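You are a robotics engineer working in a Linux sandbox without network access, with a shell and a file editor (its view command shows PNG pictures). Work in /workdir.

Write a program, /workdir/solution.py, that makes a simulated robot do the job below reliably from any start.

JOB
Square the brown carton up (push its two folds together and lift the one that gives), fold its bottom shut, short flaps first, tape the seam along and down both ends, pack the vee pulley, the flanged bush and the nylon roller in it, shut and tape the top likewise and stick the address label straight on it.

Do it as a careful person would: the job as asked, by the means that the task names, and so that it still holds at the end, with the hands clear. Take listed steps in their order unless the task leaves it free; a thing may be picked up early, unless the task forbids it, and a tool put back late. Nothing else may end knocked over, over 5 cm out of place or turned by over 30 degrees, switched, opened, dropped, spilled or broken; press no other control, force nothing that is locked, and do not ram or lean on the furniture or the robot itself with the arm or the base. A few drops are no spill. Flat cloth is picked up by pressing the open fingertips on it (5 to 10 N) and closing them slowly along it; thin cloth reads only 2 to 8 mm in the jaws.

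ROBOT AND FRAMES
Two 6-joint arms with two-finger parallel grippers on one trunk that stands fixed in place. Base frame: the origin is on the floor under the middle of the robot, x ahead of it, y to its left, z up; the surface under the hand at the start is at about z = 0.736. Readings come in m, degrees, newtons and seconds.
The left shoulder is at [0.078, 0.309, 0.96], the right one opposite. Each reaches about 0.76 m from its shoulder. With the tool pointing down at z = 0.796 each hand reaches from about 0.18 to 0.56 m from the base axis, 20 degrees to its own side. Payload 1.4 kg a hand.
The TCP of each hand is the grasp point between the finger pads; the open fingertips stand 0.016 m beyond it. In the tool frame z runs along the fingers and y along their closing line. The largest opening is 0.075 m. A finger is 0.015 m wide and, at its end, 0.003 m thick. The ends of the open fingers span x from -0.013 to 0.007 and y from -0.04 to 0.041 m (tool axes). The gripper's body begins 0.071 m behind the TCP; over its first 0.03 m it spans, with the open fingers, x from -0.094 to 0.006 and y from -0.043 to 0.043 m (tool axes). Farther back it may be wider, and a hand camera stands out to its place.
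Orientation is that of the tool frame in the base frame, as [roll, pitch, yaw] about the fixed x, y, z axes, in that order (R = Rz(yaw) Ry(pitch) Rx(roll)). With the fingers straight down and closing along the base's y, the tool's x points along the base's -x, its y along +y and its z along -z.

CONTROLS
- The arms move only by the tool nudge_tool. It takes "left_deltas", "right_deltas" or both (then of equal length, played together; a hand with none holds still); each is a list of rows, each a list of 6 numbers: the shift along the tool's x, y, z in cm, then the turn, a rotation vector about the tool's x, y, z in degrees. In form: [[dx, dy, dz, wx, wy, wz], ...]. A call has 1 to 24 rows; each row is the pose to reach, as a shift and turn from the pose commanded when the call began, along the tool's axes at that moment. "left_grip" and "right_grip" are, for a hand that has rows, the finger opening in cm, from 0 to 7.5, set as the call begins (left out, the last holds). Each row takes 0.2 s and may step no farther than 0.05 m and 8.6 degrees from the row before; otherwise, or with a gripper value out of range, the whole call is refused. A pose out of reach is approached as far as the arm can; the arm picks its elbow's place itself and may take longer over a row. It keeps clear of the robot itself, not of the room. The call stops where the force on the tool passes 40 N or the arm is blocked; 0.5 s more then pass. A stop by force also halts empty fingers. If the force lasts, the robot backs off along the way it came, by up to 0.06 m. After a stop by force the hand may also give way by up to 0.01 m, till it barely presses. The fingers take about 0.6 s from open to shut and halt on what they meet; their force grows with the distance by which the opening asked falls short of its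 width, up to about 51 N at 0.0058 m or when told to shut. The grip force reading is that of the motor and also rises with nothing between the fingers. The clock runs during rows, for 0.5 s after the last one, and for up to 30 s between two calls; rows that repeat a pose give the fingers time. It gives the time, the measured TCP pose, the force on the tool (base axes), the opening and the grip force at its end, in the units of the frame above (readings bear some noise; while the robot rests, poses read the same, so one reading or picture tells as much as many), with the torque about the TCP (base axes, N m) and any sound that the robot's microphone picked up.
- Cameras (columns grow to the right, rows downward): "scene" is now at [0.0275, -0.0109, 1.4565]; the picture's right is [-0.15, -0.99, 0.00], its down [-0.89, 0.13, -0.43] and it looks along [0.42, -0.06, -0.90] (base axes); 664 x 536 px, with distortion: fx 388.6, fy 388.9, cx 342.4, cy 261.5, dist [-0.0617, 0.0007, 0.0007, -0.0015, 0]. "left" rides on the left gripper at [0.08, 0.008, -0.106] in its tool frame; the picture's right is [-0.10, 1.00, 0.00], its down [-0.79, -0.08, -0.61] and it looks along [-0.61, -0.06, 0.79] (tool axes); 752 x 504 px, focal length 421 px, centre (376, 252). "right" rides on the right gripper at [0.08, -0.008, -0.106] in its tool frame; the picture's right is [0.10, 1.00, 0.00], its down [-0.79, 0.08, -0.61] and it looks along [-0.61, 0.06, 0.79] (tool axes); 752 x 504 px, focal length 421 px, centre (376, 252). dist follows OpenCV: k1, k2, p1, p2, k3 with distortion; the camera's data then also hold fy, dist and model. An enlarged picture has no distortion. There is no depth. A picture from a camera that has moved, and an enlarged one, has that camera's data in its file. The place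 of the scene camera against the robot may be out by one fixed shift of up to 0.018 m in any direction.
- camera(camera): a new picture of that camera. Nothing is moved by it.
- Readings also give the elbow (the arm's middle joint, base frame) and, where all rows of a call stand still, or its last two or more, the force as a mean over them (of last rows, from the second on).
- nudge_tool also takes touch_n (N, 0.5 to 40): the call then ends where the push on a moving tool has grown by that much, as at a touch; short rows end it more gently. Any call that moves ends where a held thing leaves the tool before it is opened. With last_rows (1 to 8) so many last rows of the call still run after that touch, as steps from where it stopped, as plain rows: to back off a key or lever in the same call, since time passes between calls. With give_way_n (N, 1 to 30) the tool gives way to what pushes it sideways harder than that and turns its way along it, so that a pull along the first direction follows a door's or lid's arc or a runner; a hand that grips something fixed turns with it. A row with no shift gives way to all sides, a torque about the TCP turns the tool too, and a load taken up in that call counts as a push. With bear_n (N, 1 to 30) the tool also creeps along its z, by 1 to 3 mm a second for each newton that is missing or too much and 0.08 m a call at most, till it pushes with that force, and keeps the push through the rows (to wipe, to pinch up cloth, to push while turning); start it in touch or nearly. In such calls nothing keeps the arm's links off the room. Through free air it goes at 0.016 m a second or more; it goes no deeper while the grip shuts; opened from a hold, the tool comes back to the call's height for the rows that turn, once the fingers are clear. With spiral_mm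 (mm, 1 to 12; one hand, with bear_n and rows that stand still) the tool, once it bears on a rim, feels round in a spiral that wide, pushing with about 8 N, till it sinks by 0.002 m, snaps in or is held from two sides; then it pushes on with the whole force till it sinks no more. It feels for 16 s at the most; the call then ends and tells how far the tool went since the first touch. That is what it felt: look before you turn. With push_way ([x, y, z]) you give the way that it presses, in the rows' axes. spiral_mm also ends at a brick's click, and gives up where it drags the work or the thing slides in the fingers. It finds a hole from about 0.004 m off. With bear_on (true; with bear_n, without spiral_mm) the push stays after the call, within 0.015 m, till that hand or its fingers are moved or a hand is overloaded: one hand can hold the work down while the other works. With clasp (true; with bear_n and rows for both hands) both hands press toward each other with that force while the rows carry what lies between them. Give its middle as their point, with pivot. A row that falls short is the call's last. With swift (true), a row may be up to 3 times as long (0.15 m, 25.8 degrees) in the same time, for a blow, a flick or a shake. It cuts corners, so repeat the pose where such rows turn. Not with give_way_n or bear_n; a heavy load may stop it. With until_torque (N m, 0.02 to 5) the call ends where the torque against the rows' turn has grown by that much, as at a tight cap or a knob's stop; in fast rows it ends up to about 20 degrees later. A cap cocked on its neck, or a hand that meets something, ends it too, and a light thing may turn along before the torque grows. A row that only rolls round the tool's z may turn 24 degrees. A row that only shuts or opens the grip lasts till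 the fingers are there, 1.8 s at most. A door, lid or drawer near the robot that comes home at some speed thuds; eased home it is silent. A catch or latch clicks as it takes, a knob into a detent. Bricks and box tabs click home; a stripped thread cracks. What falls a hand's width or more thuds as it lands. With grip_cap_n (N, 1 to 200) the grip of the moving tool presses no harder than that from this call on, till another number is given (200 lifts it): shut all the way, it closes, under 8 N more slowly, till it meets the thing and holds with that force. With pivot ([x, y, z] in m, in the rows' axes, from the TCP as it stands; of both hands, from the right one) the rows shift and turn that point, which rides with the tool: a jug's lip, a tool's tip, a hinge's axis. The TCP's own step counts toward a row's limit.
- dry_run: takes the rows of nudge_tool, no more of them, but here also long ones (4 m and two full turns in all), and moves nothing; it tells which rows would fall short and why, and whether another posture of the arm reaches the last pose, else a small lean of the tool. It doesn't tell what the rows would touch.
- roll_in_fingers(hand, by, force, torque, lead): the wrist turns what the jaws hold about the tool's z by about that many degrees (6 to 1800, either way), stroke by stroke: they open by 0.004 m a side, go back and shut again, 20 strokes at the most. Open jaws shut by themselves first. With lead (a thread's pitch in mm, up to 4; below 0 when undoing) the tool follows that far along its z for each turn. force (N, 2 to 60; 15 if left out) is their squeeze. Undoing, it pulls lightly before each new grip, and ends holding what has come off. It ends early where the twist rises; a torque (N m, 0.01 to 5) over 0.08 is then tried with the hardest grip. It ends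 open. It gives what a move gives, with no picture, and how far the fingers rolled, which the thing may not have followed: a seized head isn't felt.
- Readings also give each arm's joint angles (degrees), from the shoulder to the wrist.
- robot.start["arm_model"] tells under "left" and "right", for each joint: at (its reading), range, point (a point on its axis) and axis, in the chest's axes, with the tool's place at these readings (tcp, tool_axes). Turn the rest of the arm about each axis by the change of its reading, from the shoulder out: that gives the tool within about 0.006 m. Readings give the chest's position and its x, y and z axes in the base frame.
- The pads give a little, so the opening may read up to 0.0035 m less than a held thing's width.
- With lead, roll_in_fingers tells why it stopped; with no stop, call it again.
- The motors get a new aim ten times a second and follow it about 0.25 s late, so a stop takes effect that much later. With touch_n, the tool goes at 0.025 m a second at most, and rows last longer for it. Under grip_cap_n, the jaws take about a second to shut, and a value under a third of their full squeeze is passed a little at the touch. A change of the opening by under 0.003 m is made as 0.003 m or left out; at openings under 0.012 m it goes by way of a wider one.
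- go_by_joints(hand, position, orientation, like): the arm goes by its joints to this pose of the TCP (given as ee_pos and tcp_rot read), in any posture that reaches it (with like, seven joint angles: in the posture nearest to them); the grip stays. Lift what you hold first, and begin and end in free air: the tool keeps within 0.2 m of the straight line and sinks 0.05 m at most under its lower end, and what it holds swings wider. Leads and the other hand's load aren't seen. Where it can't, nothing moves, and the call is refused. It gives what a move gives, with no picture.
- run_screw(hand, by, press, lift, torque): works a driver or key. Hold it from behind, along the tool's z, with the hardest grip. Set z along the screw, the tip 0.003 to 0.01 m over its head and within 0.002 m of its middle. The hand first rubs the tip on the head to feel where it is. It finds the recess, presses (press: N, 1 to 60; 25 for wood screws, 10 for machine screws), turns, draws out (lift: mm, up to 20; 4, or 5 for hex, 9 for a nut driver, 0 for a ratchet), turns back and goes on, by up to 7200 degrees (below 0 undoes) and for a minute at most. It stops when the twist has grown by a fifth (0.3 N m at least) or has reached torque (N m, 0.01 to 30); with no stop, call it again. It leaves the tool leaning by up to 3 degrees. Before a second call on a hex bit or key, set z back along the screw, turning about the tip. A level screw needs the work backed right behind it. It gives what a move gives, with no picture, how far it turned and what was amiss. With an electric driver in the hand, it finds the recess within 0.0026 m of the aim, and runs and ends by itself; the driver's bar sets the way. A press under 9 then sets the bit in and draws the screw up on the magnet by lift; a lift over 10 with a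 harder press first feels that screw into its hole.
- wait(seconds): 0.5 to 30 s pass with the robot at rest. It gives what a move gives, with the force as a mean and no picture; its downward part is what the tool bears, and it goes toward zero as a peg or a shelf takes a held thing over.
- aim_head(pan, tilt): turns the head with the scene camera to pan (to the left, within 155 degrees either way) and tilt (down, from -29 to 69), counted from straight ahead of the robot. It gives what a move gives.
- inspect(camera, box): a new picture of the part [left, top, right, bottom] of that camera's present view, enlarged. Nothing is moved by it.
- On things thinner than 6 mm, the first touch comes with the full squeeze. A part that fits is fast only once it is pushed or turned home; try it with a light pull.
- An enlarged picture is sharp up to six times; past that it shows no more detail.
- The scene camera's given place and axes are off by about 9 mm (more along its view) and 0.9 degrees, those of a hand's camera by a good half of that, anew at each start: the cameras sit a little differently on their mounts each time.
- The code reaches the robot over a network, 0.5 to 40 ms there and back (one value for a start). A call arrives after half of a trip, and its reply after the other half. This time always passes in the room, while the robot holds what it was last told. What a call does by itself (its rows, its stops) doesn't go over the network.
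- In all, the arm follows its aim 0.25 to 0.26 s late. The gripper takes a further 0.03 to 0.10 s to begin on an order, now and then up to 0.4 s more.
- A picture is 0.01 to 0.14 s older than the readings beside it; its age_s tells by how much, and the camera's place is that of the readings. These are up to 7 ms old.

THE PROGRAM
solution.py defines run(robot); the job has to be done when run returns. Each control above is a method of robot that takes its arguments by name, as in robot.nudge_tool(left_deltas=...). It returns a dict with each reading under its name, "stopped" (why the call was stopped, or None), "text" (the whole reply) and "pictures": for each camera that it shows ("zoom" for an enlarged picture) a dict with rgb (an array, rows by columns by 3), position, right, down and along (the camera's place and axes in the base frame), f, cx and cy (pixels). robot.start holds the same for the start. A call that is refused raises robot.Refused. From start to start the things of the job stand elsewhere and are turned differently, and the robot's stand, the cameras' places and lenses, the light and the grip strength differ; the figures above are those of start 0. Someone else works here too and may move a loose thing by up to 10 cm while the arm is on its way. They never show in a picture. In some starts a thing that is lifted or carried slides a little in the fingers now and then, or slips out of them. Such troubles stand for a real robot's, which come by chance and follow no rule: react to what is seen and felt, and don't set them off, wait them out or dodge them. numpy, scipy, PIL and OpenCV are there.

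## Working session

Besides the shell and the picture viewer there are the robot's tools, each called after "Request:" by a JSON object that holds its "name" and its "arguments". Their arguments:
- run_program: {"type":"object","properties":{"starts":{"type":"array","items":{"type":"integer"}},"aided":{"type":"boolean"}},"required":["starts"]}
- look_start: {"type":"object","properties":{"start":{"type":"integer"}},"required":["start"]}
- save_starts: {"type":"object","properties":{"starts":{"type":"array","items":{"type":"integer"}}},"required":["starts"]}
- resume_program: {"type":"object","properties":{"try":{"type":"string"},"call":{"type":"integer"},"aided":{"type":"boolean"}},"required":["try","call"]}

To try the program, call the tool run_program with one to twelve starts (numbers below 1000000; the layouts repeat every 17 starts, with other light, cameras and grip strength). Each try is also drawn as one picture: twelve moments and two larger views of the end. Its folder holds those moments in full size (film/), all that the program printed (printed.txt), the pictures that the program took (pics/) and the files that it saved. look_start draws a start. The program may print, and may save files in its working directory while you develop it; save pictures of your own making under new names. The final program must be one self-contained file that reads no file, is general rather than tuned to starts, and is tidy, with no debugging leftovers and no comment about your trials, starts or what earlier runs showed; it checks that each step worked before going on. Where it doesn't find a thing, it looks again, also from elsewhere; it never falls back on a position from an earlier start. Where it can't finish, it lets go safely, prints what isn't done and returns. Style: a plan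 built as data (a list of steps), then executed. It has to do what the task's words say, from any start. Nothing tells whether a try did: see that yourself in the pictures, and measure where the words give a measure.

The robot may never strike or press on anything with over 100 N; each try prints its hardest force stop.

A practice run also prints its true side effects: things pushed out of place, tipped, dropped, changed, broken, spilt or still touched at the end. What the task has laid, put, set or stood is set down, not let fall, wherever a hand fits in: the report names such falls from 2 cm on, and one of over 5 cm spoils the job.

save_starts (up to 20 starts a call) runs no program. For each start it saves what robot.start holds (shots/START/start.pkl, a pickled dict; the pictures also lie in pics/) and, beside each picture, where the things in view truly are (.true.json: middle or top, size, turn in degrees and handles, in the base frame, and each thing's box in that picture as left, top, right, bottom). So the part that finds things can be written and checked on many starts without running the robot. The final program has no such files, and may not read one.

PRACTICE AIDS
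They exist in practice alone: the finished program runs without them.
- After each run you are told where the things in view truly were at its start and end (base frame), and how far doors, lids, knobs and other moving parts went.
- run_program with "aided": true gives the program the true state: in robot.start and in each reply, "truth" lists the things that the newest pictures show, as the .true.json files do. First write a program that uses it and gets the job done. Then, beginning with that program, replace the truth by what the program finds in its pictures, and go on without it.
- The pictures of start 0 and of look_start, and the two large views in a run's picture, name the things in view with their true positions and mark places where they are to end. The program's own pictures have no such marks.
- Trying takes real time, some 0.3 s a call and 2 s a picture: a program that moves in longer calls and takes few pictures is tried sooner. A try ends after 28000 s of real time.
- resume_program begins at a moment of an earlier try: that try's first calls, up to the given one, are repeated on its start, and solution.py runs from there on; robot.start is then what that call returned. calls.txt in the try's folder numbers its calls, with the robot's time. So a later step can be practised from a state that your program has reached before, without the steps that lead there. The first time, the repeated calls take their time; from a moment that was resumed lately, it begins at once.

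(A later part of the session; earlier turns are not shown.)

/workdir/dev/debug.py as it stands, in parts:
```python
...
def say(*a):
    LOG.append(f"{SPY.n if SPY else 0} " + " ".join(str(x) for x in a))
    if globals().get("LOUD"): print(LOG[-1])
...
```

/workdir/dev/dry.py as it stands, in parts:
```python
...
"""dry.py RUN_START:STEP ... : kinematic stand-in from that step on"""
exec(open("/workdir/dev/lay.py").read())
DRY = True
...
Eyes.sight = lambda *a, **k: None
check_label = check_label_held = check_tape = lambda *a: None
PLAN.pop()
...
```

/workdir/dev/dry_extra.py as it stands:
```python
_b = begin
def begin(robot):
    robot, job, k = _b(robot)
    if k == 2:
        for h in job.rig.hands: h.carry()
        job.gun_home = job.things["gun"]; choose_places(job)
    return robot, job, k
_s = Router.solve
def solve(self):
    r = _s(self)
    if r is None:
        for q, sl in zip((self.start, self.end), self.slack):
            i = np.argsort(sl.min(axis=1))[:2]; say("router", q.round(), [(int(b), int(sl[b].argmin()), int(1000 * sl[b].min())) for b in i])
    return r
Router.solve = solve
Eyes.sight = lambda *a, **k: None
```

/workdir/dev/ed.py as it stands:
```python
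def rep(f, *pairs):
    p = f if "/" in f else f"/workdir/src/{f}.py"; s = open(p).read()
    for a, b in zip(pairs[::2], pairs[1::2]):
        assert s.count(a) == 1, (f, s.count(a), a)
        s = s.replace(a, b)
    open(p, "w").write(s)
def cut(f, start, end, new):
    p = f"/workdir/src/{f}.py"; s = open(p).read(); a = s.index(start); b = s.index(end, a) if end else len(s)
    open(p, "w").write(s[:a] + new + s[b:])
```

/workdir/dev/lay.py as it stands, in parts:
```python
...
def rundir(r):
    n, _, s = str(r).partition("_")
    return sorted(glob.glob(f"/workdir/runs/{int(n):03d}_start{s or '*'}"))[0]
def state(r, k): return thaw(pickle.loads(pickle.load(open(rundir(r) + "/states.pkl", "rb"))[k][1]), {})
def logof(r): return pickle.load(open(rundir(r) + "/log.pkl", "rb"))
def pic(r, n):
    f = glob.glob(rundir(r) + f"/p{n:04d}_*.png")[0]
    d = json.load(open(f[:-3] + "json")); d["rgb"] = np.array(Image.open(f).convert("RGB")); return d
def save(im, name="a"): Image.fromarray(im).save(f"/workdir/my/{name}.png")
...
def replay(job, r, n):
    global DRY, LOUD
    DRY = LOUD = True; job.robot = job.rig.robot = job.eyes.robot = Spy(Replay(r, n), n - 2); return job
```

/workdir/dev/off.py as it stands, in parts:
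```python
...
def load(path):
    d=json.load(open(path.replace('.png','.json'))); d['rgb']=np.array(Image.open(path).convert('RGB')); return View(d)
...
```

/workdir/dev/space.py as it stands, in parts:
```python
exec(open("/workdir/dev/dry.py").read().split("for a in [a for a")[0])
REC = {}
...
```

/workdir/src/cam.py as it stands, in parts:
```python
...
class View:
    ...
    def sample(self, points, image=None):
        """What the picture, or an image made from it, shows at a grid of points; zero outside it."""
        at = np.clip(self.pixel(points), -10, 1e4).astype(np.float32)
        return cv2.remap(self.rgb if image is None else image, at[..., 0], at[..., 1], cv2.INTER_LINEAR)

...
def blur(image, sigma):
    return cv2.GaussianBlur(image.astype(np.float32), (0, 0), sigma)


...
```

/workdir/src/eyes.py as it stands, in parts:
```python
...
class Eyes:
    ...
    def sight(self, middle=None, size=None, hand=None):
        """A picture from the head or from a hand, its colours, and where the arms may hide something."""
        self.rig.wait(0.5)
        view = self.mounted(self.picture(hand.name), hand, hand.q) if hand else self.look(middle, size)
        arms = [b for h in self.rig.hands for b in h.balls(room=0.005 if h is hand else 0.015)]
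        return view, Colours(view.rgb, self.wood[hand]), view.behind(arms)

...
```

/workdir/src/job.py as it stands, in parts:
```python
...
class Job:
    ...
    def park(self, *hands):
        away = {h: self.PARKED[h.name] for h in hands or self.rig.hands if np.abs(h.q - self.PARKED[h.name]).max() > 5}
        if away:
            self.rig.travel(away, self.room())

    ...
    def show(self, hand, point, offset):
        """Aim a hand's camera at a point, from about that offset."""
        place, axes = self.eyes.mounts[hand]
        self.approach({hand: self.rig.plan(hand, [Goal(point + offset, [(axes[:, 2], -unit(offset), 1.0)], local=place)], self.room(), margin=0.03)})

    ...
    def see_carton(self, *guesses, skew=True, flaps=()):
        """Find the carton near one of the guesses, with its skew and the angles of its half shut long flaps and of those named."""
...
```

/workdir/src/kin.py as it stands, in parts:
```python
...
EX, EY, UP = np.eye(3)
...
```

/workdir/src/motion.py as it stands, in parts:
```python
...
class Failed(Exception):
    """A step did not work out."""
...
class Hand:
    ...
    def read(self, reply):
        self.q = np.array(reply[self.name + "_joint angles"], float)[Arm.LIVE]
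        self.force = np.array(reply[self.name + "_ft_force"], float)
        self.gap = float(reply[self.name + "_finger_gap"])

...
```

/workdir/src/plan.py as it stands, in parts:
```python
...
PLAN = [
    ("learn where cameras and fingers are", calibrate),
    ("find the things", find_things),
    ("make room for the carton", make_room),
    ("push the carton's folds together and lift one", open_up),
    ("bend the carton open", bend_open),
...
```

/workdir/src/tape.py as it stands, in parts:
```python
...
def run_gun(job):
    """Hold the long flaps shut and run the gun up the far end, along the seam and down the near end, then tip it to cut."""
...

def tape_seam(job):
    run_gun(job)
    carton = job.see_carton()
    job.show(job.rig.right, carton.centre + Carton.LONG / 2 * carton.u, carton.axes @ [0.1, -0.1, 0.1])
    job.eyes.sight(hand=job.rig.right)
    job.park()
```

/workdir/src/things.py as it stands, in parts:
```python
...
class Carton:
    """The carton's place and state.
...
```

```bash
cd /workdir && cat > /tmp/e.py <<'E'
exec(open("/workdir/dev/ed.py").read())
cut("tape", "def tape_seam", None, '''def taped(job, line, hand=None):
    """Whether the head or a hand sees tape at most of these points of the seam's plane: it is more orange than the board beside it."""
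    carton = job.carton
    view, colours, _ = job.eyes.sight(carton.rim, 0.4, hand)
    points = carton.rim + np.array([[[along, across, height] for across in np.linspace(-0.06, 0.06, 31)] for along, height in line]) @ carton.axes.T
    warmth = view.sample(points, blur(colours.warmth, 2))
    contrast = warmth[:, 13:18].min(axis=1) - np.maximum(np.median(warmth[:, :5], axis=1), np.median(warmth[:, -5:], axis=1))
    say("tape", contrast.round(2), np.median(warmth, axis=0)[::2].round(2))  #D
    return np.mean(contrast > 0.06) > 0.7


def tape_seam(job):
    run_gun(job)
    carton, right = job.see_carton(), job.rig.right
    near, far = ([(end * (Carton.LONG / 2 + Carton.BOARD), -depth) for depth in np.linspace(0.016, 0.028, 4)] for end in (-1, 1))
    whole = taped(job, [(along, 0) for along in np.linspace(-0.09, 0.09, 10)]) & taped(job, near)
    job.show(right, carton.centre + Carton.LONG / 2 * carton.u, carton.axes @ [0.1, -0.1, 0.1])
    whole &= taped(job, far, right)
    job.park()
    if not whole:
        raise Failed("the tape does not run all the way")
''')
rep("dev/dry.py", "check_tape = lambda *a: None", "taped = lambda *a: True")
E
python3 /tmp/e.py; python3 - <<'E'
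exec(open("/workdir/dev/lay.py").read())
ims = []
for r, k in (("64_0", 11), ("64_2", 11), ("64_5", 11), ("68_8", 12), ("68_9", 12), ("68_9", 22), ("68_10", 12), ("68_10", 22)):
    job = state(r, k); end = pickle.load(open(rundir(r) + "/states.pkl", "rb"))[k][0]
    ns = [(int(os.path.basename(f)[1:5]), f[-6:-4]) for f in sorted(glob.glob(rundir(r) + "/p*.png"))]
    nh = max(n for n, t in ns if n <= end and t == "sz"); nr = max(n for n, t in ns if n <= end and t == "_r")
    near, far = ([(end * (Carton.LONG / 2 + Carton.BOARD), -depth) for depth in np.linspace(0.016, 0.028, 4)] for end in (-1, 1))
    print(r, k); taped(replay(job, r, nh), [(a, 0) for a in np.linspace(-0.09, 0.09, 4)]); taped(replay(job, r, nh), near); taped(replay(job, r, nr), far, job.rig.right)
    ims.append(cv2.resize(pic(r, nr)["rgb"], (376, 252)))
save(np.vstack([np.hstack(ims[:4]), np.hstack(ims[4:])]))
E
```

```text
64_0 11
307 tape [0.12 0.34 0.45 0.44] [0.28 0.28 0.28 0.29 0.3  0.66 0.68 0.68 0.68 0.69 0.67 0.31 0.28 0.28 0.28 0.27]
307 tape [0.37 0.37 0.37 0.37] [0.34 0.33 0.33 0.34 0.35 0.72 0.77 0.75 0.74 0.74 0.69 0.38 0.36 0.36 0.36 0.35]
310 tape [0.5  0.47 0.47 0.47] [0.32 0.32 0.31 0.31 0.31 0.8  0.79 0.8  0.8  0.83 0.87 0.64 0.31 0.31 0.31 0.31]
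64_2 11
314 tape [0.41 0.37 0.34 0.28] [0.26 0.26 0.26 0.26 0.27 0.59 0.62 0.62 0.62 0.63 0.63 0.3  0.26 0.26 0.26 0.26]
314 tape [ 0.4   0.14  0.02 -0.  ] [0.32 0.31 0.32 0.32 0.32 0.47 0.45 0.43 0.41 0.4  0.38 0.33 0.32 0.33 0.32 0.31]
318 tape [0.28 0.25 0.24 0.24] [0.33 0.34 0.34 0.34 0.34 0.34 0.34 0.75 0.74 0.76 0.79 0.82 0.88 0.89 0.33 0.31]Traceback (most recent call last):
  File "<stdin>", line 4, in <module>
  File "<string>", line 17, in state
KeyError: 11
```

View /workdir/my/a.png

```text
The path /workdir/my/a.png does not exist. Please provide a valid path.
```

```bash
cd /workdir && cat > /tmp/a.py <<'E'
exec(open("/workdir/dev/lay.py").read())
ims = []
for r, k in (("64_2", 11), ("68_8", 12), ("68_9", 12), ("68_9", 22), ("68_10", 12), ("68_10", 22)):
    job = state(r, k); end = pickle.load(open(rundir(r) + "/states.pkl", "rb"))[k][0]
    ns = [(int(os.path.basename(f)[1:5]), f[-6:-4]) for f in sorted(glob.glob(rundir(r) + "/p*.png"))]
    nh = max(n for n, t in ns if n <= end and t == "sz"); nr = max(n for n, t in ns if n <= end and t == "_r")
    near, far = ([(end * (Carton.LONG / 2 + Carton.BOARD), -depth) for depth in np.linspace(0.016, 0.028, 4)] for end in (-1, 1))
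    print(r, k); taped(replay(job, r, nh), near); taped(replay(job, r, nr), far, job.rig.right)
    ims.append(np.vstack([cv2.resize(pic(r, nh)["rgb"][70:440, 190:490], (250, 308)), cv2.resize(pic(r, nr)["rgb"][:400, 250:], (250, 200))]))
save(np.hstack(ims))
E
python3 /tmp/a.py | cut -c1-130; grep -h "gun \(9\|-6\|1[789]\|2[0-9]\) " runs/064_start2/say.txt | cut -c1-150
```

```text
64_2 11
314 tape [ 0.4   0.14  0.02 -0.  ] [0.32 0.31 0.32 0.32 0.32 0.47 0.45 0.43 0.41 0.4  0.38 0.33 0.32 0.33 0.32 0.31]
318 tape [0.28 0.25 0.24 0.24] [0.33 0.34 0.34 0.34 0.34 0.34 0.34 0.75 0.74 0.76 0.79 0.82 0.88 0.89 0.33 0.31]
68_8 12
306 tape [0.3 0.3 0.3 0.3] [0.35 0.34 0.34 0.34 0.37 0.69 0.7  0.68 0.66 0.66 0.59 0.38 0.37 0.36 0.36 0.36]
309 tape [0.62 0.64 0.68 0.66] [0.31 0.31 0.31 0.31 0.31 0.94 0.98 0.99 0.98 0.95 0.92 0.49 0.3  0.29 0.29 0.29]
68_9 12
335 tape [0.77 0.76 0.75 0.69] [0.32 0.31 0.32 0.31 0.33 1.06 1.16 1.13 1.12 1.11 1.05 0.38 0.35 0.34 0.34 0.33]
339 tape [0.6  0.61 0.62 0.62] [0.   0.3  0.3  0.3  0.3  0.86 0.94 0.96 0.94 0.88 0.83 0.81 0.3  0.29 0.3  0.29]
68_9 22
536 tape [0.47 0.26 0.09 0.01] [0.35 0.36 0.36 0.35 0.35 0.47 0.52 0.55 0.57 0.6  0.62 0.48 0.34 0.34 0.34 0.33]
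539 tape [0.59 0.61 0.64 0.62] [0.32 0.32 0.32 0.32 0.33 0.74 1.01 0.98 0.95 0.93 0.94 0.4  0.32 0.32 0.33 0.33]
68_10 12
349 tape [0.37 0.2  0.07 0.01] [0.29 0.28 0.28 0.28 0.29 0.47 0.48 0.46 0.44 0.43 0.41 0.33 0.3  0.3  0.3  0.3 ]
352 tape [0.55 0.55 0.57 0.58] [0.29 0.28 0.29 0.29 0.28 0.29 0.94 0.9  0.86 0.83 0.84 0.85 0.66 0.27 0.27 0.26]
68_10 22
548 tape [ 0.  0. -0. -0.] [0.3  0.3  0.3  0.3  0.3  0.31 0.3  0.3  0.3  0.31 0.31 0.31 0.3  0.3  0.3  0.3 ]
551 tape [0.59 0.6  0.61 0.62] [0.31 0.31 0.31 0.31 0.31 0.32 0.83 0.96 0.92 0.91 0.89 0.85 0.83 0.31 0.3  0.3 ]
293 gun 9 gap 21.8 roller [27 -7  8] true-FK [-4 -3  6] [ 0.415 -0.103  0.866] az=-34 nz=0 th=88 [90 95 90 95] slip [-9 -2  6]
299 gun -6 gap 21.8 roller [-114   -5  -53] true-FK [ -9 -10   3] [ 0.415 -0.104  0.866] az=-34 nz=0 th=88 [90 95 90 95] slip [-3 -3 -9]
300 gun 17 gap 21.8 roller [-114   -5  -52] true-FK [-10 -10   1] [ 0.415 -0.104  0.866] az=-34 nz=0 th=88 [90 95 90 95] slip [ -2  -1 -10]
301 gun 18 gap 21.8 roller [-113   -5  -51] true-FK [-10 -10   1] [ 0.415 -0.104  0.866] az=-34 nz=0 th=88 [90 95 90 95] slip [-3 -1 -9]
302 gun 19 gap 21.8 roller [-113   -5  -50] true-FK [-11 -10   1] [ 0.415 -0.104  0.866] az=-34 nz=0 th=88 [90 95 90 95] slip [-3  0 -9]
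```

View /workdir/my/a.png

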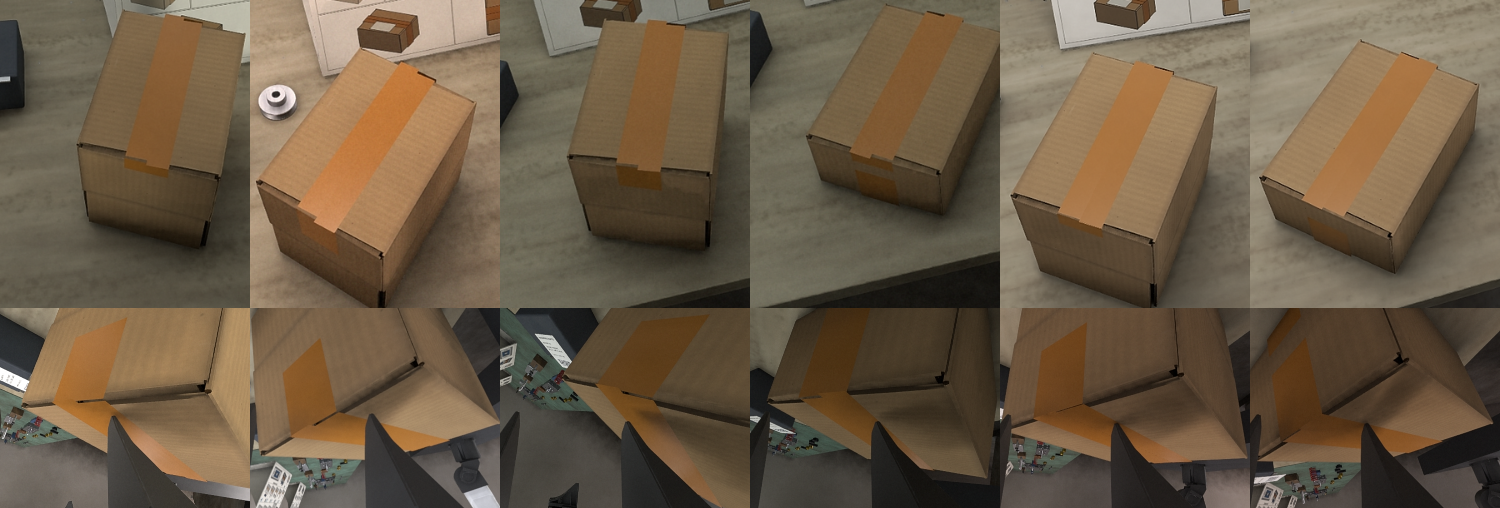

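```bash
cd /workdir && for s in 8 9 10; do grep -h "gun \(-6\|1[789]\|2[0-9]\) \|heard" runs/068_start$s/say.txt | sed 's/gap 21.. //; s/\[ 0\..*\] slip/slip/; s/! nudge_tool stopped=None {.heard.: //' | cut -c1-90 | tr '\n' ';' ; echo; done; cat > dev/t_look.py <<'E'
def t_look(job):
    c, L = job.see_carton(), job.rig.left
    for off in ([-0.12, 0.02, 0.07], [-0.05, 0.13, 0.06]):
        try:
            job.show(L, c.centre - Carton.LONG / 2 * c.u + 0.03 * UP, c.axes @ off); job.eyes.sight(hand=L)
        except Failed as e: say(e)
PLAN[RESUME[0]] = ("t", t_look); UNTIL = RESUME[0] + 1
E
python3 dev/build.py 68_10:22 +t_look
```

```text
284 'rip, rip'};285 'rip, rip'};289 'rip, rip, rip, rip'};290 'rip, rip, rip'};291 'rip, rip'};291 gun -6 roller [-116   -4  -49] true-FK [-6 -1  4] slip [-7  0 -8];292 gun 17 roller [-116   -4  -49] true-FK [-6 -1  5] slip [-7  0 -8];293 gun 18 roller [-116   -3  -49] true-FK [-6 -1  4] slip [-7  1 -8];294 'snap'};294 gun 19 roller [-118   -3  -48] true-FK [-5 -1  5] slip [-7  1 -8];
313 'rip, rip'};314 'rip, rip, rip'};318 'rip, rip, rip, rip'};319 'rip, rip, rip'};320 'rip'};320 gun -6 roller [-112   -7  -54] true-FK [-9  2 -2] slip [1 2 0];321 gun 17 roller [-109   -8  -55] true-FK [-11   5  -2] slip [1 2 0];322 gun 18 roller [-108  -10  -55] true-FK [-13   5  -1] slip [-1  3  0];323 'snap'};323 gun 19 roller [-109   -8  -55] true-FK [-12   4  -1] slip [0 3 0];514 'rip, snap, rip, rip'};515 'rip, rip'};519 'rip, rip, rip, rip'};520 'rip, rip, rip'};521 gun -6 roller [-114   -9  -56] true-FK [-7 -3  0] slip [0 1 1];522 gun 17 roller [-112   -8  -57] true-FK [-8 -3  0] slip [-1  2  1];523 gun 18 roller [-112   -8  -56] true-FK [-8 -3  0] slip [0 2 0];524 'snap'};524 gun 19 roller [-112   -8  -55] true-FK [-9 -4  0] slip [-1  3  0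];
327 'rip, rip'};328 'rip, rip, rip'};332 'rip, rip, rip, rip'};333 'rip, rip, rip'};334 gun -6 roller [-118   -5  -53] true-FK [-4 -9 -2] slip [ 6  1 -4];335 gun 17 roller [-115   -5  -52] true-FK [-7 -6 -4] slip [ 6  3 -4];336 gun 18 roller [-115   -5  -53] true-FK [-7 -6 -4] slip [ 6  2 -4];337 'snap'};337 gun 19 roller [-114   -3  -53] true-FK [-8 -7 -6] slip [ 7  4 -4];526 'rip, rip'};527 'rip, rip, rip'};531 'rip, rip, rip'};532 'rip, rip, rip'};533 gun -6 roller [-116   -5  -50] true-FK [ -6 -12   4] slip [-1 -1 -3];534 gun 17 roller [-115   -3  -53] true-FK [ -7 -12   4] slip [-1 -1 -3];535 gun 18 roller [-115   -3  -53] true-FK [ -7 -12   4] slip [-1 -1 -4];536 'snap'};536 gun 19 roller [-114   -4  -53] true-FK [ -8 -12   3] slip [-1  1 -4];540 'rip, snap'};
resume 068_start10 call 552
```

Request:
{"name": "resume_program", "arguments": {"try": "068_start10", "call": 552, "aided": true}}

```text
start 10: the program ran to its end; ended at 1145 s after 10 calls; force stops 0; side effects: none; picture: runs/069_start10/film.png
truly, at the start (base frame, m): brown carton middle [0.444, -0.143, 0.751], turned -64.0 degrees; vee pulley middle [0.631, -0.001, 0.763], turned 40.0 degrees; brown carton inside top [0.406, -0.161, 0.827], turned -64.0 degrees; flanged bush middle [0.31, 0.046, 0.764], turned 29.0 degrees; nylon roller middle [0.485, 0.077, 0.765], turned -112.0 degrees; address label middle [0.642, 0.157, 0.824], turned -117.0 degrees; brown carton left bottom flap middle [0.356, -0.151, 0.757], turned to 0.0 degrees (shut 90.0, open 0.0); brown carton front bottom flap middle [0.366, -0.18, 0.751], turned to 0.0 degrees (shut 90.0, open 0.0); brown carton left wall middle [0.431, -0.115, 0.757], turned to 2.0 degrees (shut 90.0, open 0.0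); brown carton back bottom flap middle [0.431, -0.315, 0.76], turned to 0.0 degrees (shut 90.0, open 0.0); brown carton back wall middle [0.509, -0.277, 0.76], turned to 178.0 degrees (shut 90.0, open 0.0); top nut middle [0.416, 0.556, 0.756], turned 91.0 degrees; brown carton left top flap middle [0.505, -0.079, 0.757], turned to 0.0 degrees (shut 90.0, open 0.0); brown carton front top flap middle [0.521, -0.105, 0.751], turned to 0.0 degrees (shut 90.0, open 0.0); die spring middle [0.522, 0.518, 0.774], turned -89.0 degrees; brown carton back top flap middle [0.587, -0.24, 0.76], turned to 0.0 degrees (shut 90.0, open 0.0)
truly, at the end (base frame, m): brown carton middle [0.408, -0.126, 0.799], turned 139.0 degrees; nylon roller middle [0.422, -0.038, 0.772], turned -154.0 degrees; address label middle [0.642, 0.157, 0.824], turned -117.0 degrees; brown carton right wall middle [0.378, 0.003, 0.799], turned to 88.8 degrees (shut 90.0, open 0.0); brown carton right top flap middle [0.407, -0.021, 0.843], turned to 90.0 degrees (shut 90.0, open 0.0); brown carton right bottom flap middle [0.407, -0.021, 0.754], turned to 89.7 degrees (shut 90.0, open 0.0); brown carton back top flap middle [0.483, -0.037, 0.847], turned to 90.3 degrees (shut 90.0, open 0.0); brown carton front top flap middle [0.434, -0.097, 0.847], turned to 90.3 degrees (shut 90.0, open 0.0); brown carton back wall middle [0.508, -0.009, 0.799], turned to 91.2 degrees (shut 90.0, open 0.0); brown carton left top flap middle [0.509, -0.113, 0.843], turned to 90.0 degrees (shut 90.0, open 0.0); brown carton left wall middle [0.538, -0.138, 0.799], turned to 88.8 degrees (shut 90.0, open 0.0); label feeder middle [0.672, 0.142, 0.786], turned -117.0 degrees; red tape gun middle [0.476, -0.497, 0.778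], turned 47.0 degrees
truly, parts that move: brown carton left bottom flap turns from 90 (shut) to 0 (open) degrees: 0 at the start, -10.8 to 157.5 on the way, 89.7 at the end; brown carton front bottom flap turns from 90 (shut) to 0 (open) degrees: 0 at the start, -4 to 90.8 on the way, 90 at the end; brown carton left wall turns from 90 (shut) to 0 (open) degrees: 2 at the start, 2 to 133.5 on the way, 88.8 at the end; brown carton back bottom flap turns from 90 (shut) to 0 (open) degrees: 0 at the start, -15.5 to 90.6 on the way, 90 at the end; brown carton back wall turns from 90 (shut) to 0 (open) degrees: 178 at the start, 46.5 to 178 on the way, 91.2 at the end; brown carton left top flap turns from 90 (shut) to 0 (open) degrees: 0 at the start, -3.5 to 139.7 on the way, 90 at the end; brown carton front top flap turns from 90 (shut) to 0 (open) degrees: 0 at the start, -1.6 to 90.3 on the way, 90.3 at the end; brown carton back top flap turns from 90 (shut) to 0 (open) degrees: 0 at the start, -0.7 to 90.3 on the way, 90.3 at the end
```

```bash
cd /workdir && cat runs/069*/say.txt | cut -c1-100; python3 - <<'E'
exec(open("/workdir/dev/lay.py").read())
fs = sorted(glob.glob(rundir(69) + "/p*_l.png")) + sorted(glob.glob(rundir("68_10") + "/p*_r.png"))[-2:-1]
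ims = [np.array(Image.open(f).resize((640, 430)).convert("RGB")) for f in fs]
g = [l for l in open(rundir("68_10") + "/say.txt") if "see gun" in l][1].split()[0]
ims.append(cv2.resize(pic("68_10", int(g))["rgb"][60:330, 130:530], (640, 430)))
ims += [0 * ims[0]] * (4 - len(ims))
save(np.vstack([np.hstack(ims[:2]), np.hstack(ims[2:])]))
E
```

```text
552 == 22 t t=1131
554 see carton a=0.97 s=0.99 [ 0.448 -0.072  0.802] az=-42 nz=0 th=92 [90 90 90 90]
560 == 23 stick the label on t=1143
```

View /workdir/my/a.png

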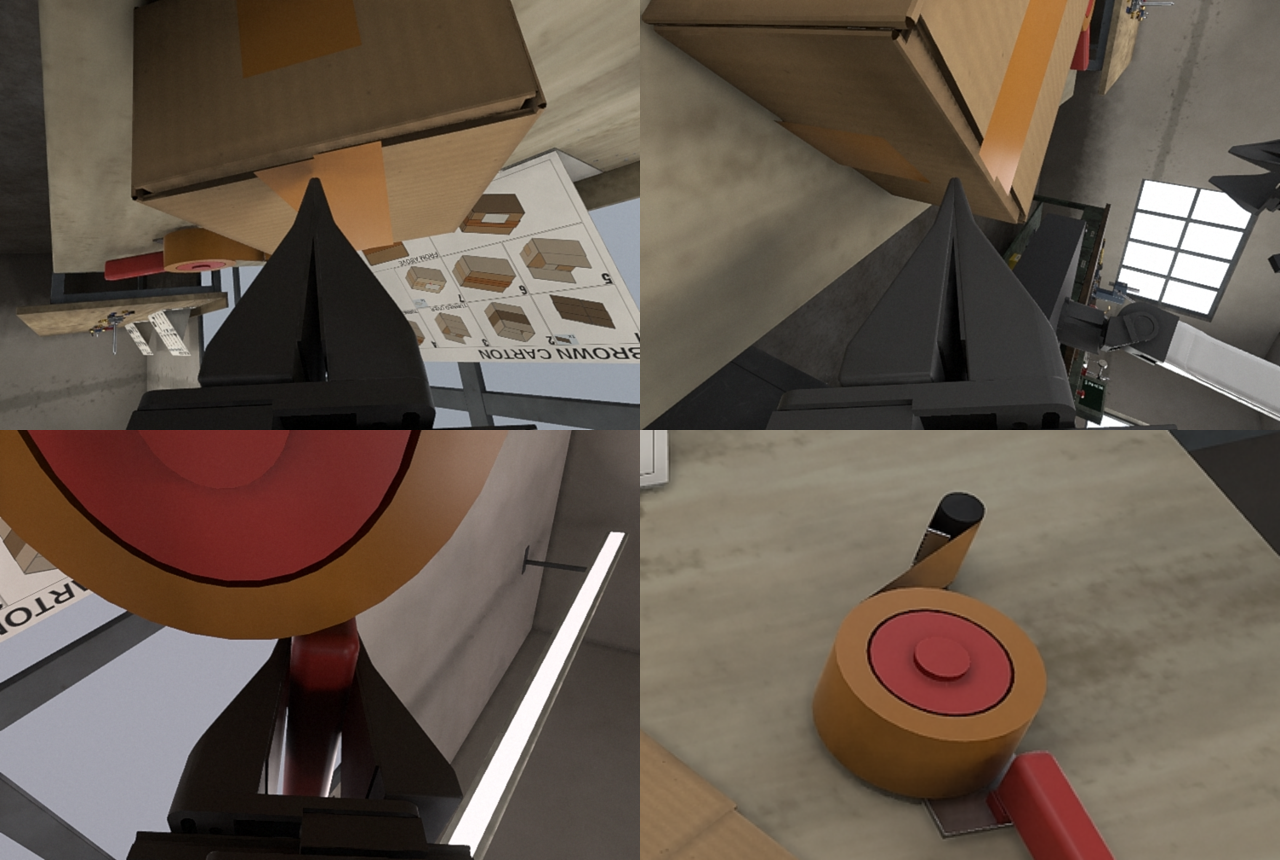

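```bash
cd /workdir; wc -l src/*.py; cat src/tape.py
```

```text
   124 src/cam.py
   168 src/eyes.py
   182 src/flaps.py
   173 src/flat.py
   142 src/job.py
   387 src/kin.py
    99 src/label.py
   215 src/motion.py
   122 src/pack.py
    59 src/plan.py
   106 src/survey.py
   160 src/tape.py
   182 src/things.py
    84 src/turn.py
  2203 total
# ---------------------------------------------------------------- the tape gun

# The roller's way over the carton. Each entry: along the seam and above the rim (m), how far the surface
# there faces from up toward the far end and how far the gun leans (degrees), push and pull (N).
TAPE_ON = [(0.135, -0.04, 90, -15, 0, 0), (0.105, -0.05, 90, -15, 0, 0), (0.105, -0.05, 90, -15, 5, 2), (0.105, -0.002, 90, -15, 4, 2.5),
           (0.105, 0.012, 90, -15, 1.5, 2.5), (0.1, 0.002, 0, -15, 0, 1), (0.095, 0, 0, -15, 6, 1), (0.07, 0, 0, -10, 7, 2), (0.05, 0, 0, -12, 7, 2)]
TAPE_OFF = [(0, 0, 0, 5, 7, 1.5), (-0.05, 0, 0, 25, 6, 1.5), (-0.095, 0, 0, 40, 5, 1.5), (-0.125, 0, 0, 45, 2, 1.5),
            (-0.12, -0.015, -90, 48, 0, 1.5), (-0.105, -0.015, -90, 50, 4, 1.5), (-0.105, -0.05, -90, 52, 4, 1.5)]
TAPE_CUT = [(-0.105, -0.05, -90, pitch, 4, 1) for pitch in (46, 42, 38, 34, 28, 20)]

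# The tool's axes in those of the gun: for turning it on the table, and for taping.
TO_TURN, TO_TAPE = frame([sin(30), 0, -cos(30)], -EX), frame(-UP, EX)


def in_hand(point, hold=TO_TAPE):
    return (point - Gun.GRIP) @ hold


def handle_goal(gun, hold, height):
    return Goal(gun.at(Gun.GRIP) + height * UP, oriented(gun.axes @ hold, 1.0), local=TCP)


def take_gun(job, hold):
    rig, hand, gun = job.rig, job.rig.right, job.see_gun()
    way = rig.plan(hand, [handle_goal(gun, hold, height) for height in (0.08, 0.04, 0.0)], job.room("gun"), gap=OPEN)
    job.approach({hand: way}, OPEN)
    rig.follow({hand: way[1:]}, step=0.02)
    rig.grip(hand, 0, grip_cap_n=200)
    if abs(hand.gap - Gun.HANDLE) > 0.006:
        raise Failed("the fingers missed the gun's handle")
    hand.carry("gun", [(*in_hand(point, hold), radius) for point, radius in Gun.BALLS], Gun.WEIGHT, in_hand(Gun.MASS, hold))
    hand.lay_down = lambda: lay_gun(job, gun, hold)
    rig.follow({hand: rig.shifted(hand, 0.02 * UP)}, step=0.015)
    gun_note(job, "taken", hold)  #D


def lay_gun(job, gun, hold):
    rig, hand = job.rig, job.rig.right
    if hand.place()[2] > job.table + 0.08:
        job.approach({hand: rig.plan(hand, [handle_goal(gun, hold, 0.08)], job.room())})
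    rig.follow({hand: rig.plan(hand, [handle_goal(gun, hold, 0.02)], job.room(sunk=0.03), seed=hand.q)}, step=0.02, swing=6)
    hand.carry()
    way = rig.plan(hand, [handle_goal(gun, hold, height) for height in (0.0, 0.08)], job.room("gun"), seed=hand.q)
    rig.follow({hand: way[:1]}, step=0.01)
    gun_note(job, "laid", hold)  #D
    rig.grip(hand, OPEN)
    rig.follow({hand: way[1:]}, step=0.02)
    job.things["gun"] = gun


def ready_place(job):
    """Where the gun is to lie so that the wrist can take it for taping."""
    shoulder = job.rig.right.arm.point[0] * [1, 1, 0] + job.table * UP
    others = Obstacles(job.things["leaflet"].boxes() + [ball(job.upright.centre + 0.15 * (job.upright.u - UP), 0.12)])

    def place(bearing, reach):
        axes = turn(UP, bearing + 80)
        return Gun(shoulder + reach * heading(bearing) - axes @ (Gun.GRIP * [1, 1, 0]), axes)

    def cost(gun):
        points = gun.at([Gun.ROLL, Gun.ROLLER, Gun.GRIP])
        room = min(others.gaps(points).min() - 0.09, min(map(job.inset, points)) - 0.04, 0)
        return np.linalg.norm(gun.foot - job.gun_home.foot) - 5 * room

    return min((place(bearing, reach) for bearing in range(-60, -20, 3) for reach in np.arange(0.36, 0.47, 0.02)), key=cost)


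def bring_gun(job, goal):
    def off():
        job.park()
        gun = job.see_gun()
        return np.any(np.array(apart((gun.foot, gun.axes), (goal.foot, goal.axes))) > [0.025, 9])

    if off():
        take_gun(job, TO_TURN)
        lay_gun(job, goal, TO_TURN)
        if off():
            raise Failed("the gun does not lie as it should")


def ready_gun(job):
    bring_gun(job, ready_place(job))


def return_gun(job):
    bring_gun(job, job.gun_home)


def roller_goal(carton, along, height, facing, pitch, push, pull):
    normal, ahead = carton.axes @ [sin(facing), 0, cos(facing)], carton.axes @ [-cos(facing), 0, sin(facing)]
    tool = carton.axes @ frame(EY, [sin(pitch), 0, -cos(pitch)])
    point = carton.rim + carton.axes @ [along, 0, height] + (Gun.ROLLER_RADIUS + Carton.BOARD / 2) * normal
    return Goal(point, [(EZ, tool[:, 2], 1.5), (EX, tool[:, 0], 0.5)], local=in_hand(Gun.ROLLER), force=pull * ahead - push * normal)


def hold_aside(job, way):
    """Move the left hand from the seam to a corner of the carton, out of the gun's way."""
    rig, (left, right), carton = job.rig, job.rig.hands, job.carton
    goals = [fingertip(carton.rim + carton.axes @ [-0.06, 0.06, height], -carton.w, 45, -carton.u, -press * UP)
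             for height, press in ((0.03, 0), (0.004, 0), (0.002, 13))]
    aside = rig.plan(left, goals, job.room("carton") + [b for q in way for b in right.balls(q, 0.02)], gap=0)
    rig.follow({left: rig.shifted(left, 0.005 * UP, 0.03 * UP)}, step=0.015)
    rig.follow({left: aside[:1]}, grips={left: 0})
    rig.follow({left: aside[1:]}, step=0.012)


def run_gun(job):
    """Hold the long flaps shut and run the gun up the far end, along the seam and down the near end, then tip it to cut."""
    rig, (left, right) = job.rig, job.rig.hands
    ready_gun(job)
    carton_ready(job)
    hold_longs(job)
    carton = job.see_carton()
    take_gun(job, TO_TAPE)
    rig.follow({right: rig.shifted(right, 0.05 * UP, 0.13 * UP)}, step=0.02)
    goals = [roller_goal(carton, *stage) for stage in TAPE_ON + TAPE_OFF + TAPE_CUT]
    way = rig.plan(right, goals, job.room("carton"))
    job.approach({right: way})
    gun_note(job, "ready", TO_TAPE, True)  #D

    def roll(first, last):
        rig.follow({right: way[first:last], left: [left.pushing(held, -0.6 * g.force * [1, 1, 0]) for g in goals[first:last]]}, step=0.008, swing=3)
        gun_note(job, last, TO_TAPE)  #D

    held = left.aim
    roll(1, len(TAPE_ON))
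    hold_aside(job, way[len(TAPE_ON):])
    held, rig.sounds = left.aim, []
    roll(len(TAPE_ON), -len(TAPE_CUT))
    for stage in range(len(way))[-len(TAPE_CUT):]:
        if "snap" not in " ".join(rig.sounds):
            roll(stage, stage + 1)
    rig.follow({right: rig.shifted(right, -0.02 * carton.u, 0.1 * UP - 0.035 * carton.u), left: [held]}, step=0.015)
    rig.follow({left: rig.shifted(left, 0.005 * UP, 0.05 * UP + 0.03 * carton.w)}, step=0.015)
    job.park(left)
    lay_gun(job, ready_place(job), TO_TAPE)
    job.park()


def taped(job, line, hand=None):
    """Whether the head or a hand sees tape at most of these points of the seam's plane: it is more orange than the board beside it."""
    carton = job.carton
    view, colours, _ = job.eyes.sight(carton.rim, 0.4, hand)
    points = carton.rim + np.array([[[along, across, height] for across in np.linspace(-0.06, 0.06, 31)] for along, height in line]) @ carton.axes.T
    warmth = view.sample(points, blur(colours.warmth, 2))
    contrast = warmth[:, 13:18].min(axis=1) - np.maximum(np.median(warmth[:, :5], axis=1), np.median(warmth[:, -5:], axis=1))
    say("tape", contrast.round(2), np.median(warmth, axis=0)[::2].round(2))  #D
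    return np.mean(contrast > 0.06) > 0.7


def tape_seam(job):
    run_gun(job)
    carton, right = job.see_carton(), job.rig.right
    near, far = ([(end * (Carton.LONG / 2 + Carton.BOARD), -depth) for depth in np.linspace(0.016, 0.028, 4)] for end in (-1, 1))
    whole = taped(job, [(along, 0) for along in np.linspace(-0.09, 0.09, 10)]) & taped(job, near)
    job.show(right, carton.centre + Carton.LONG / 2 * carton.u, carton.axes @ [0.1, -0.1, 0.1])
    whole &= taped(job, far, right)
    job.park()
    if not whole:
        raise Failed("the tape does not run all the way")
```

```bash
cd /workdir; cat src/motion.py
```

```text
# ---------------------------------------------------------------- moving

OPEN = 0.075


class Failed(Exception):
    """A step did not work out."""


def legs(ways, first, last=None):
    """A part of each hand's way."""
    return {hand: way[first:last] for hand, way in ways.items()}


def first_that_works(attempt, choices, trouble):
    for choice in choices:
        try:
            return attempt(*choice)
        except Failed:
            continue
    raise Failed(trouble)


class Hand:
    """One arm's readings and what it was last told.

    `stated` is the arm as the robot believes it to be, `arm` as the cameras show it to be.
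    """

    def __init__(self, name, start):
        self.name = name
        self.side = 1 if name == "left" else -1
        self.arm = self.stated = Arm(start["arm_model"][name], np.array(start["chest position"]))
        self.read(start)
        self.aim, self.lead, self.opening = self.q, np.zeros(6), self.gap
        self.carry()

    def carry(self, name=None, load=(), weight=0.0, at=TCP):
        """Note what the hand holds: balls that cover it and where its weight acts, in the tool's axes."""
        self.holds, self.load, self.burden, self.lay_down = name, list(load), (weight * UP, at), None

    def read(self, reply):
        self.q = np.array(reply[self.name + "_joint angles"], float)[Arm.LIVE]
        self.force = np.array(reply[self.name + "_ft_force"], float)
        self.gap = float(reply[self.name + "_finger_gap"])

    def within(self, q):
        return np.clip(q, *(self.arm.range + [2.5, -2.5]).T)

    def rows(self, track):
        """Rows for nudge_tool that take the aim along the track; each joint is led on by what its friction holds it back."""
        start = last = self.stated.fk(self.aim + self.lead)
        rows = []
        for q in track:
            wanted = np.clip(self.lead + q - self.aim, -Arm.FRICTION, Arm.FRICTION)
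            for share in (1, 0.5, 0.25, 0):
                lead = self.lead + share * (wanted - self.lead)
                pose = self.stated.fk(q + lead)
                if np.all(np.array(apart(last, pose)) < [0.049, 8.4]):
                    break
            self.aim, self.lead, last = q, lead, pose
            rows.append(np.r_[100 * start[1].T @ (pose[0] - start[0]), np.degrees(rotvec(start[1].T @ pose[1]))].tolist())
        return rows

    def place(self, local=TIP):
        p, R = self.arm.fk(self.q)
        return p + R @ local

    def pushing(self, q, force, local=TIP):
        """The aim at which the soft joints stand at q while the tool's point pushes with that force."""
        p, R, points, axes, _ = self.arm.chain(q)
        return q + np.degrees(cross(axes, p + R @ local - points) @ force / Arm.STIFFNESS)

    def balls(self, q=None, room=0.015):
        shape = self.arm.shape(self.opening, self.load)
        centres = self.arm.cover(self.arm.chain(self.q if q is None else q), shape)
        return [ball(c, r + room) for c, r in zip(centres, shape[2])]


class Rig:
    """Both arms, moved by joint angles."""

    def __init__(self, robot):
        self.robot = robot
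        self.left, self.right = self.hands = Hand("left", robot.start), Hand("right", robot.start)
        self.sounds = []

    def other(self, hand):
        return self.right if hand is self.left else self.left

    def note(self, reply):
        self.left.read(reply)
        self.right.read(reply)
        self.sounds += [str(reply["heard"])] if reply.get("heard") else []
        return reply

    def wait(self, seconds):
        self.note(self.robot.wait(seconds=seconds))

    def play(self, tracks, grips=None, **options):
        """Send equally long lists of joint angles, one entry a row."""
        for first in range(0, len(next(iter(tracks.values()))), 24):
            args, told = dict(options), {hand: (hand.aim, hand.lead, hand.opening) for hand in tracks}
            for hand, track in tracks.items():
                args[hand.name + "_deltas"] = hand.rows(track[first:first + 24])
                if grips and hand in grips and first == 0:
                    hand.opening = grips[hand]
                    args[hand.name + "_grip"] = 100 * grips[hand]
            try:
                reply = self.note(self.robot.nudge_tool(**args))
            except self.robot.Refused:
                for hand in tracks:
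                    hand.aim, hand.lead, hand.opening = told[hand]
                raise
            short = [h for h in tracks if any(key.startswith(h.name + " hand out of reach") for key in reply)]
            for hand in tracks:
                if reply["stopped"]:
                    hand.aim, hand.lead = hand.q, np.zeros(6)
                elif hand in short:
                    self.settle(hand)
            slid = re.search(r"row (\d+).*left the tool", reply["stopped"] or "")
            if slid and not any(hand.holds for hand in tracks):
                return self.follow(legs(tracks, first + int(slid.group(1)) - 1), step=0.015)
            if reply["stopped"] or short:
                raise Failed("an arm was stopped" if reply["stopped"] else "an arm fell short")

    def settle(self, hand):
        """Make the arm's present pose its aim."""
        hand.aim, hand.lead = hand.within(hand.q), np.zeros(6)
        p, R = hand.stated.fk(hand.aim)
        try:
            self.note(self.robot.go_by_joints(hand=hand.name, position=p.tolist(), like=np.insert(hand.aim, 2, 0).tolist(),
                                              orientation=Rot.from_matrix(R).as_euler("xyz", degrees=True).tolist()))
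        except self.robot.Refused:
            pass

    def tracks(self, ways, step, swing):
        """Cut lists of joint angles into rows of at most so many metres and degrees; the hands keep in step."""
        legs = max(len(way) for way in ways.values())
        ways = {h: [h.aim] + [h.within(way[min(i, len(way) - 1)]) for i in range(legs)] for h, way in ways.items()}
        tracks = {h: [] for h in ways}
        for i in range(legs):
            n, excess = 1, 1.0
            while True:
                n = int(np.ceil(n * excess))
                part = {h: np.linspace(way[i], way[i + 1], n + 1) for h, way in ways.items()}
                poses = [[h.arm.fk(q) for q in qs] for h, qs in part.items()]
                excess = max(max(d / step, a / swing) for ps in poses for d, a in map(apart, ps, ps[1:]))
                if excess <= 1:
                    break
            for h in ways:
                tracks[h] += list(part[h][1:])
        return tracks

    def follow(self, ways, step=0.03, swing=7.0, grips=None, rest=0, **options):
        """Go through lists of joint angles, then stand still for `rest` rows."""
        self.play({h: track + track[-1:] * rest for h, track in self.tracks(ways, step, swing).items()}, grips, **options)

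    def grip(self, hand, gap, **options):
        self.play({hand: [hand.aim]}, {hand: gap}, **options)

    def plan(self, hand, goals, boxes, gap=None, seed=None, tips=False, within=180, **options):
        """Aims for the joints at which the hand meets the goals, within so many degrees, and pushes with their forces."""
        planner = Planner(hand.arm, hand.arm.shape(hand.opening if gap is None else gap, hand.load, tips), goals, boxes, **options)
        Q = planner.solve(seed)[0]
        miss, depth, askew = planner.faults(Q)
        plan_note(hand, planner, Q, miss.max(), depth.max())  #D
        if miss.max() > 0.008 or depth.max() > 0.003 or np.any(askew > within):
            raise Failed(f"the {hand.name} hand has no room or no reach")
        return np.array([hand.pushing(q, goal.force, goal.local) + hand.pushing(q, *hand.burden) - q for q, goal in zip(Q, goals)])

    def shifted(self, hand, *shifts):
        """Joint angles that take the hand from where it is by these shifts, keeping its attitude as far as it can."""
        p, R = hand.arm.fk(hand.q)
        goals = [Goal(p + shift, oriented(R, 0.5), local=TCP, weight=1.0) for shift in shifts]
        return [hand.pushing(q, *hand.burden) for q in Planner(hand.arm, hand.arm.shape(0), goals, [ball(-UP, 0)]).solve(hand.q)[0]]

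    def routes(self, targets, boxes, gaps):
        """Ways for the hands to go one after the other, in the order given."""
        at, ways = {h: h.q for h in (self.left, self.right)}, {}
        for hand, q in targets.items():
            other = self.other(hand)
            shape = hand.arm.shape(gaps.get(hand, hand.opening), hand.load)
            routers = (Router(hand.arm, shape, boxes + other.balls(at[other], 0.01), hand.q, q, margin) for margin in (0.03, 0.012))
            ways[hand] = next(filter(None, map(Router.solve, routers)), None)
            if ways[hand] is None:
                return None
            at[hand] = q
        return ways

    def travel(self, targets, boxes, grips=None):
        """Take the hands through free air to the given joint angles; fingers shut on setting off and open on arriving."""
        closing = {h: gap for h, gap in (grips or {}).items() if gap < h.opening}
        opening = {h: gap for h, gap in (grips or {}).items() if gap > h.opening}
        ways = self.routes(targets, boxes, closing)
        if ways is None and len(targets) > 1:
            ways = self.routes(dict(reversed(targets.items())), boxes, closing)
        if ways is None:
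            raise Failed("no free way for the arm")
        turns = [ways]
        if len(ways) > 1 and min(self.between(*qs) for qs in zip(*map(self.tracks(ways, 0.03, 8).get, (self.left, self.right)))) < 0.04:
            turns = [{hand: way} for hand, way in ways.items()]
        for moving in turns:
            self.follow(moving, step=0.04, swing=7.0, grips=closing)
        for hand in targets:
            if np.any(np.array(apart(hand.arm.fk(hand.q), hand.arm.fk(hand.aim))) > [0.035, 8]):
                self.settle(hand)
                raise Failed("an arm has not arrived")
        if opening:
            self.play({h: [h.aim] for h in opening}, opening)

    def between(self, left, right):
        """The room between the two arms at these postures."""
        centres, radii = (np.array(part) for part in list(zip(*self.right.balls(right, 0)))[::3])
        return (Obstacles(self.left.balls(left, 0)).gaps(centres).min(axis=1) - radii).min()
```

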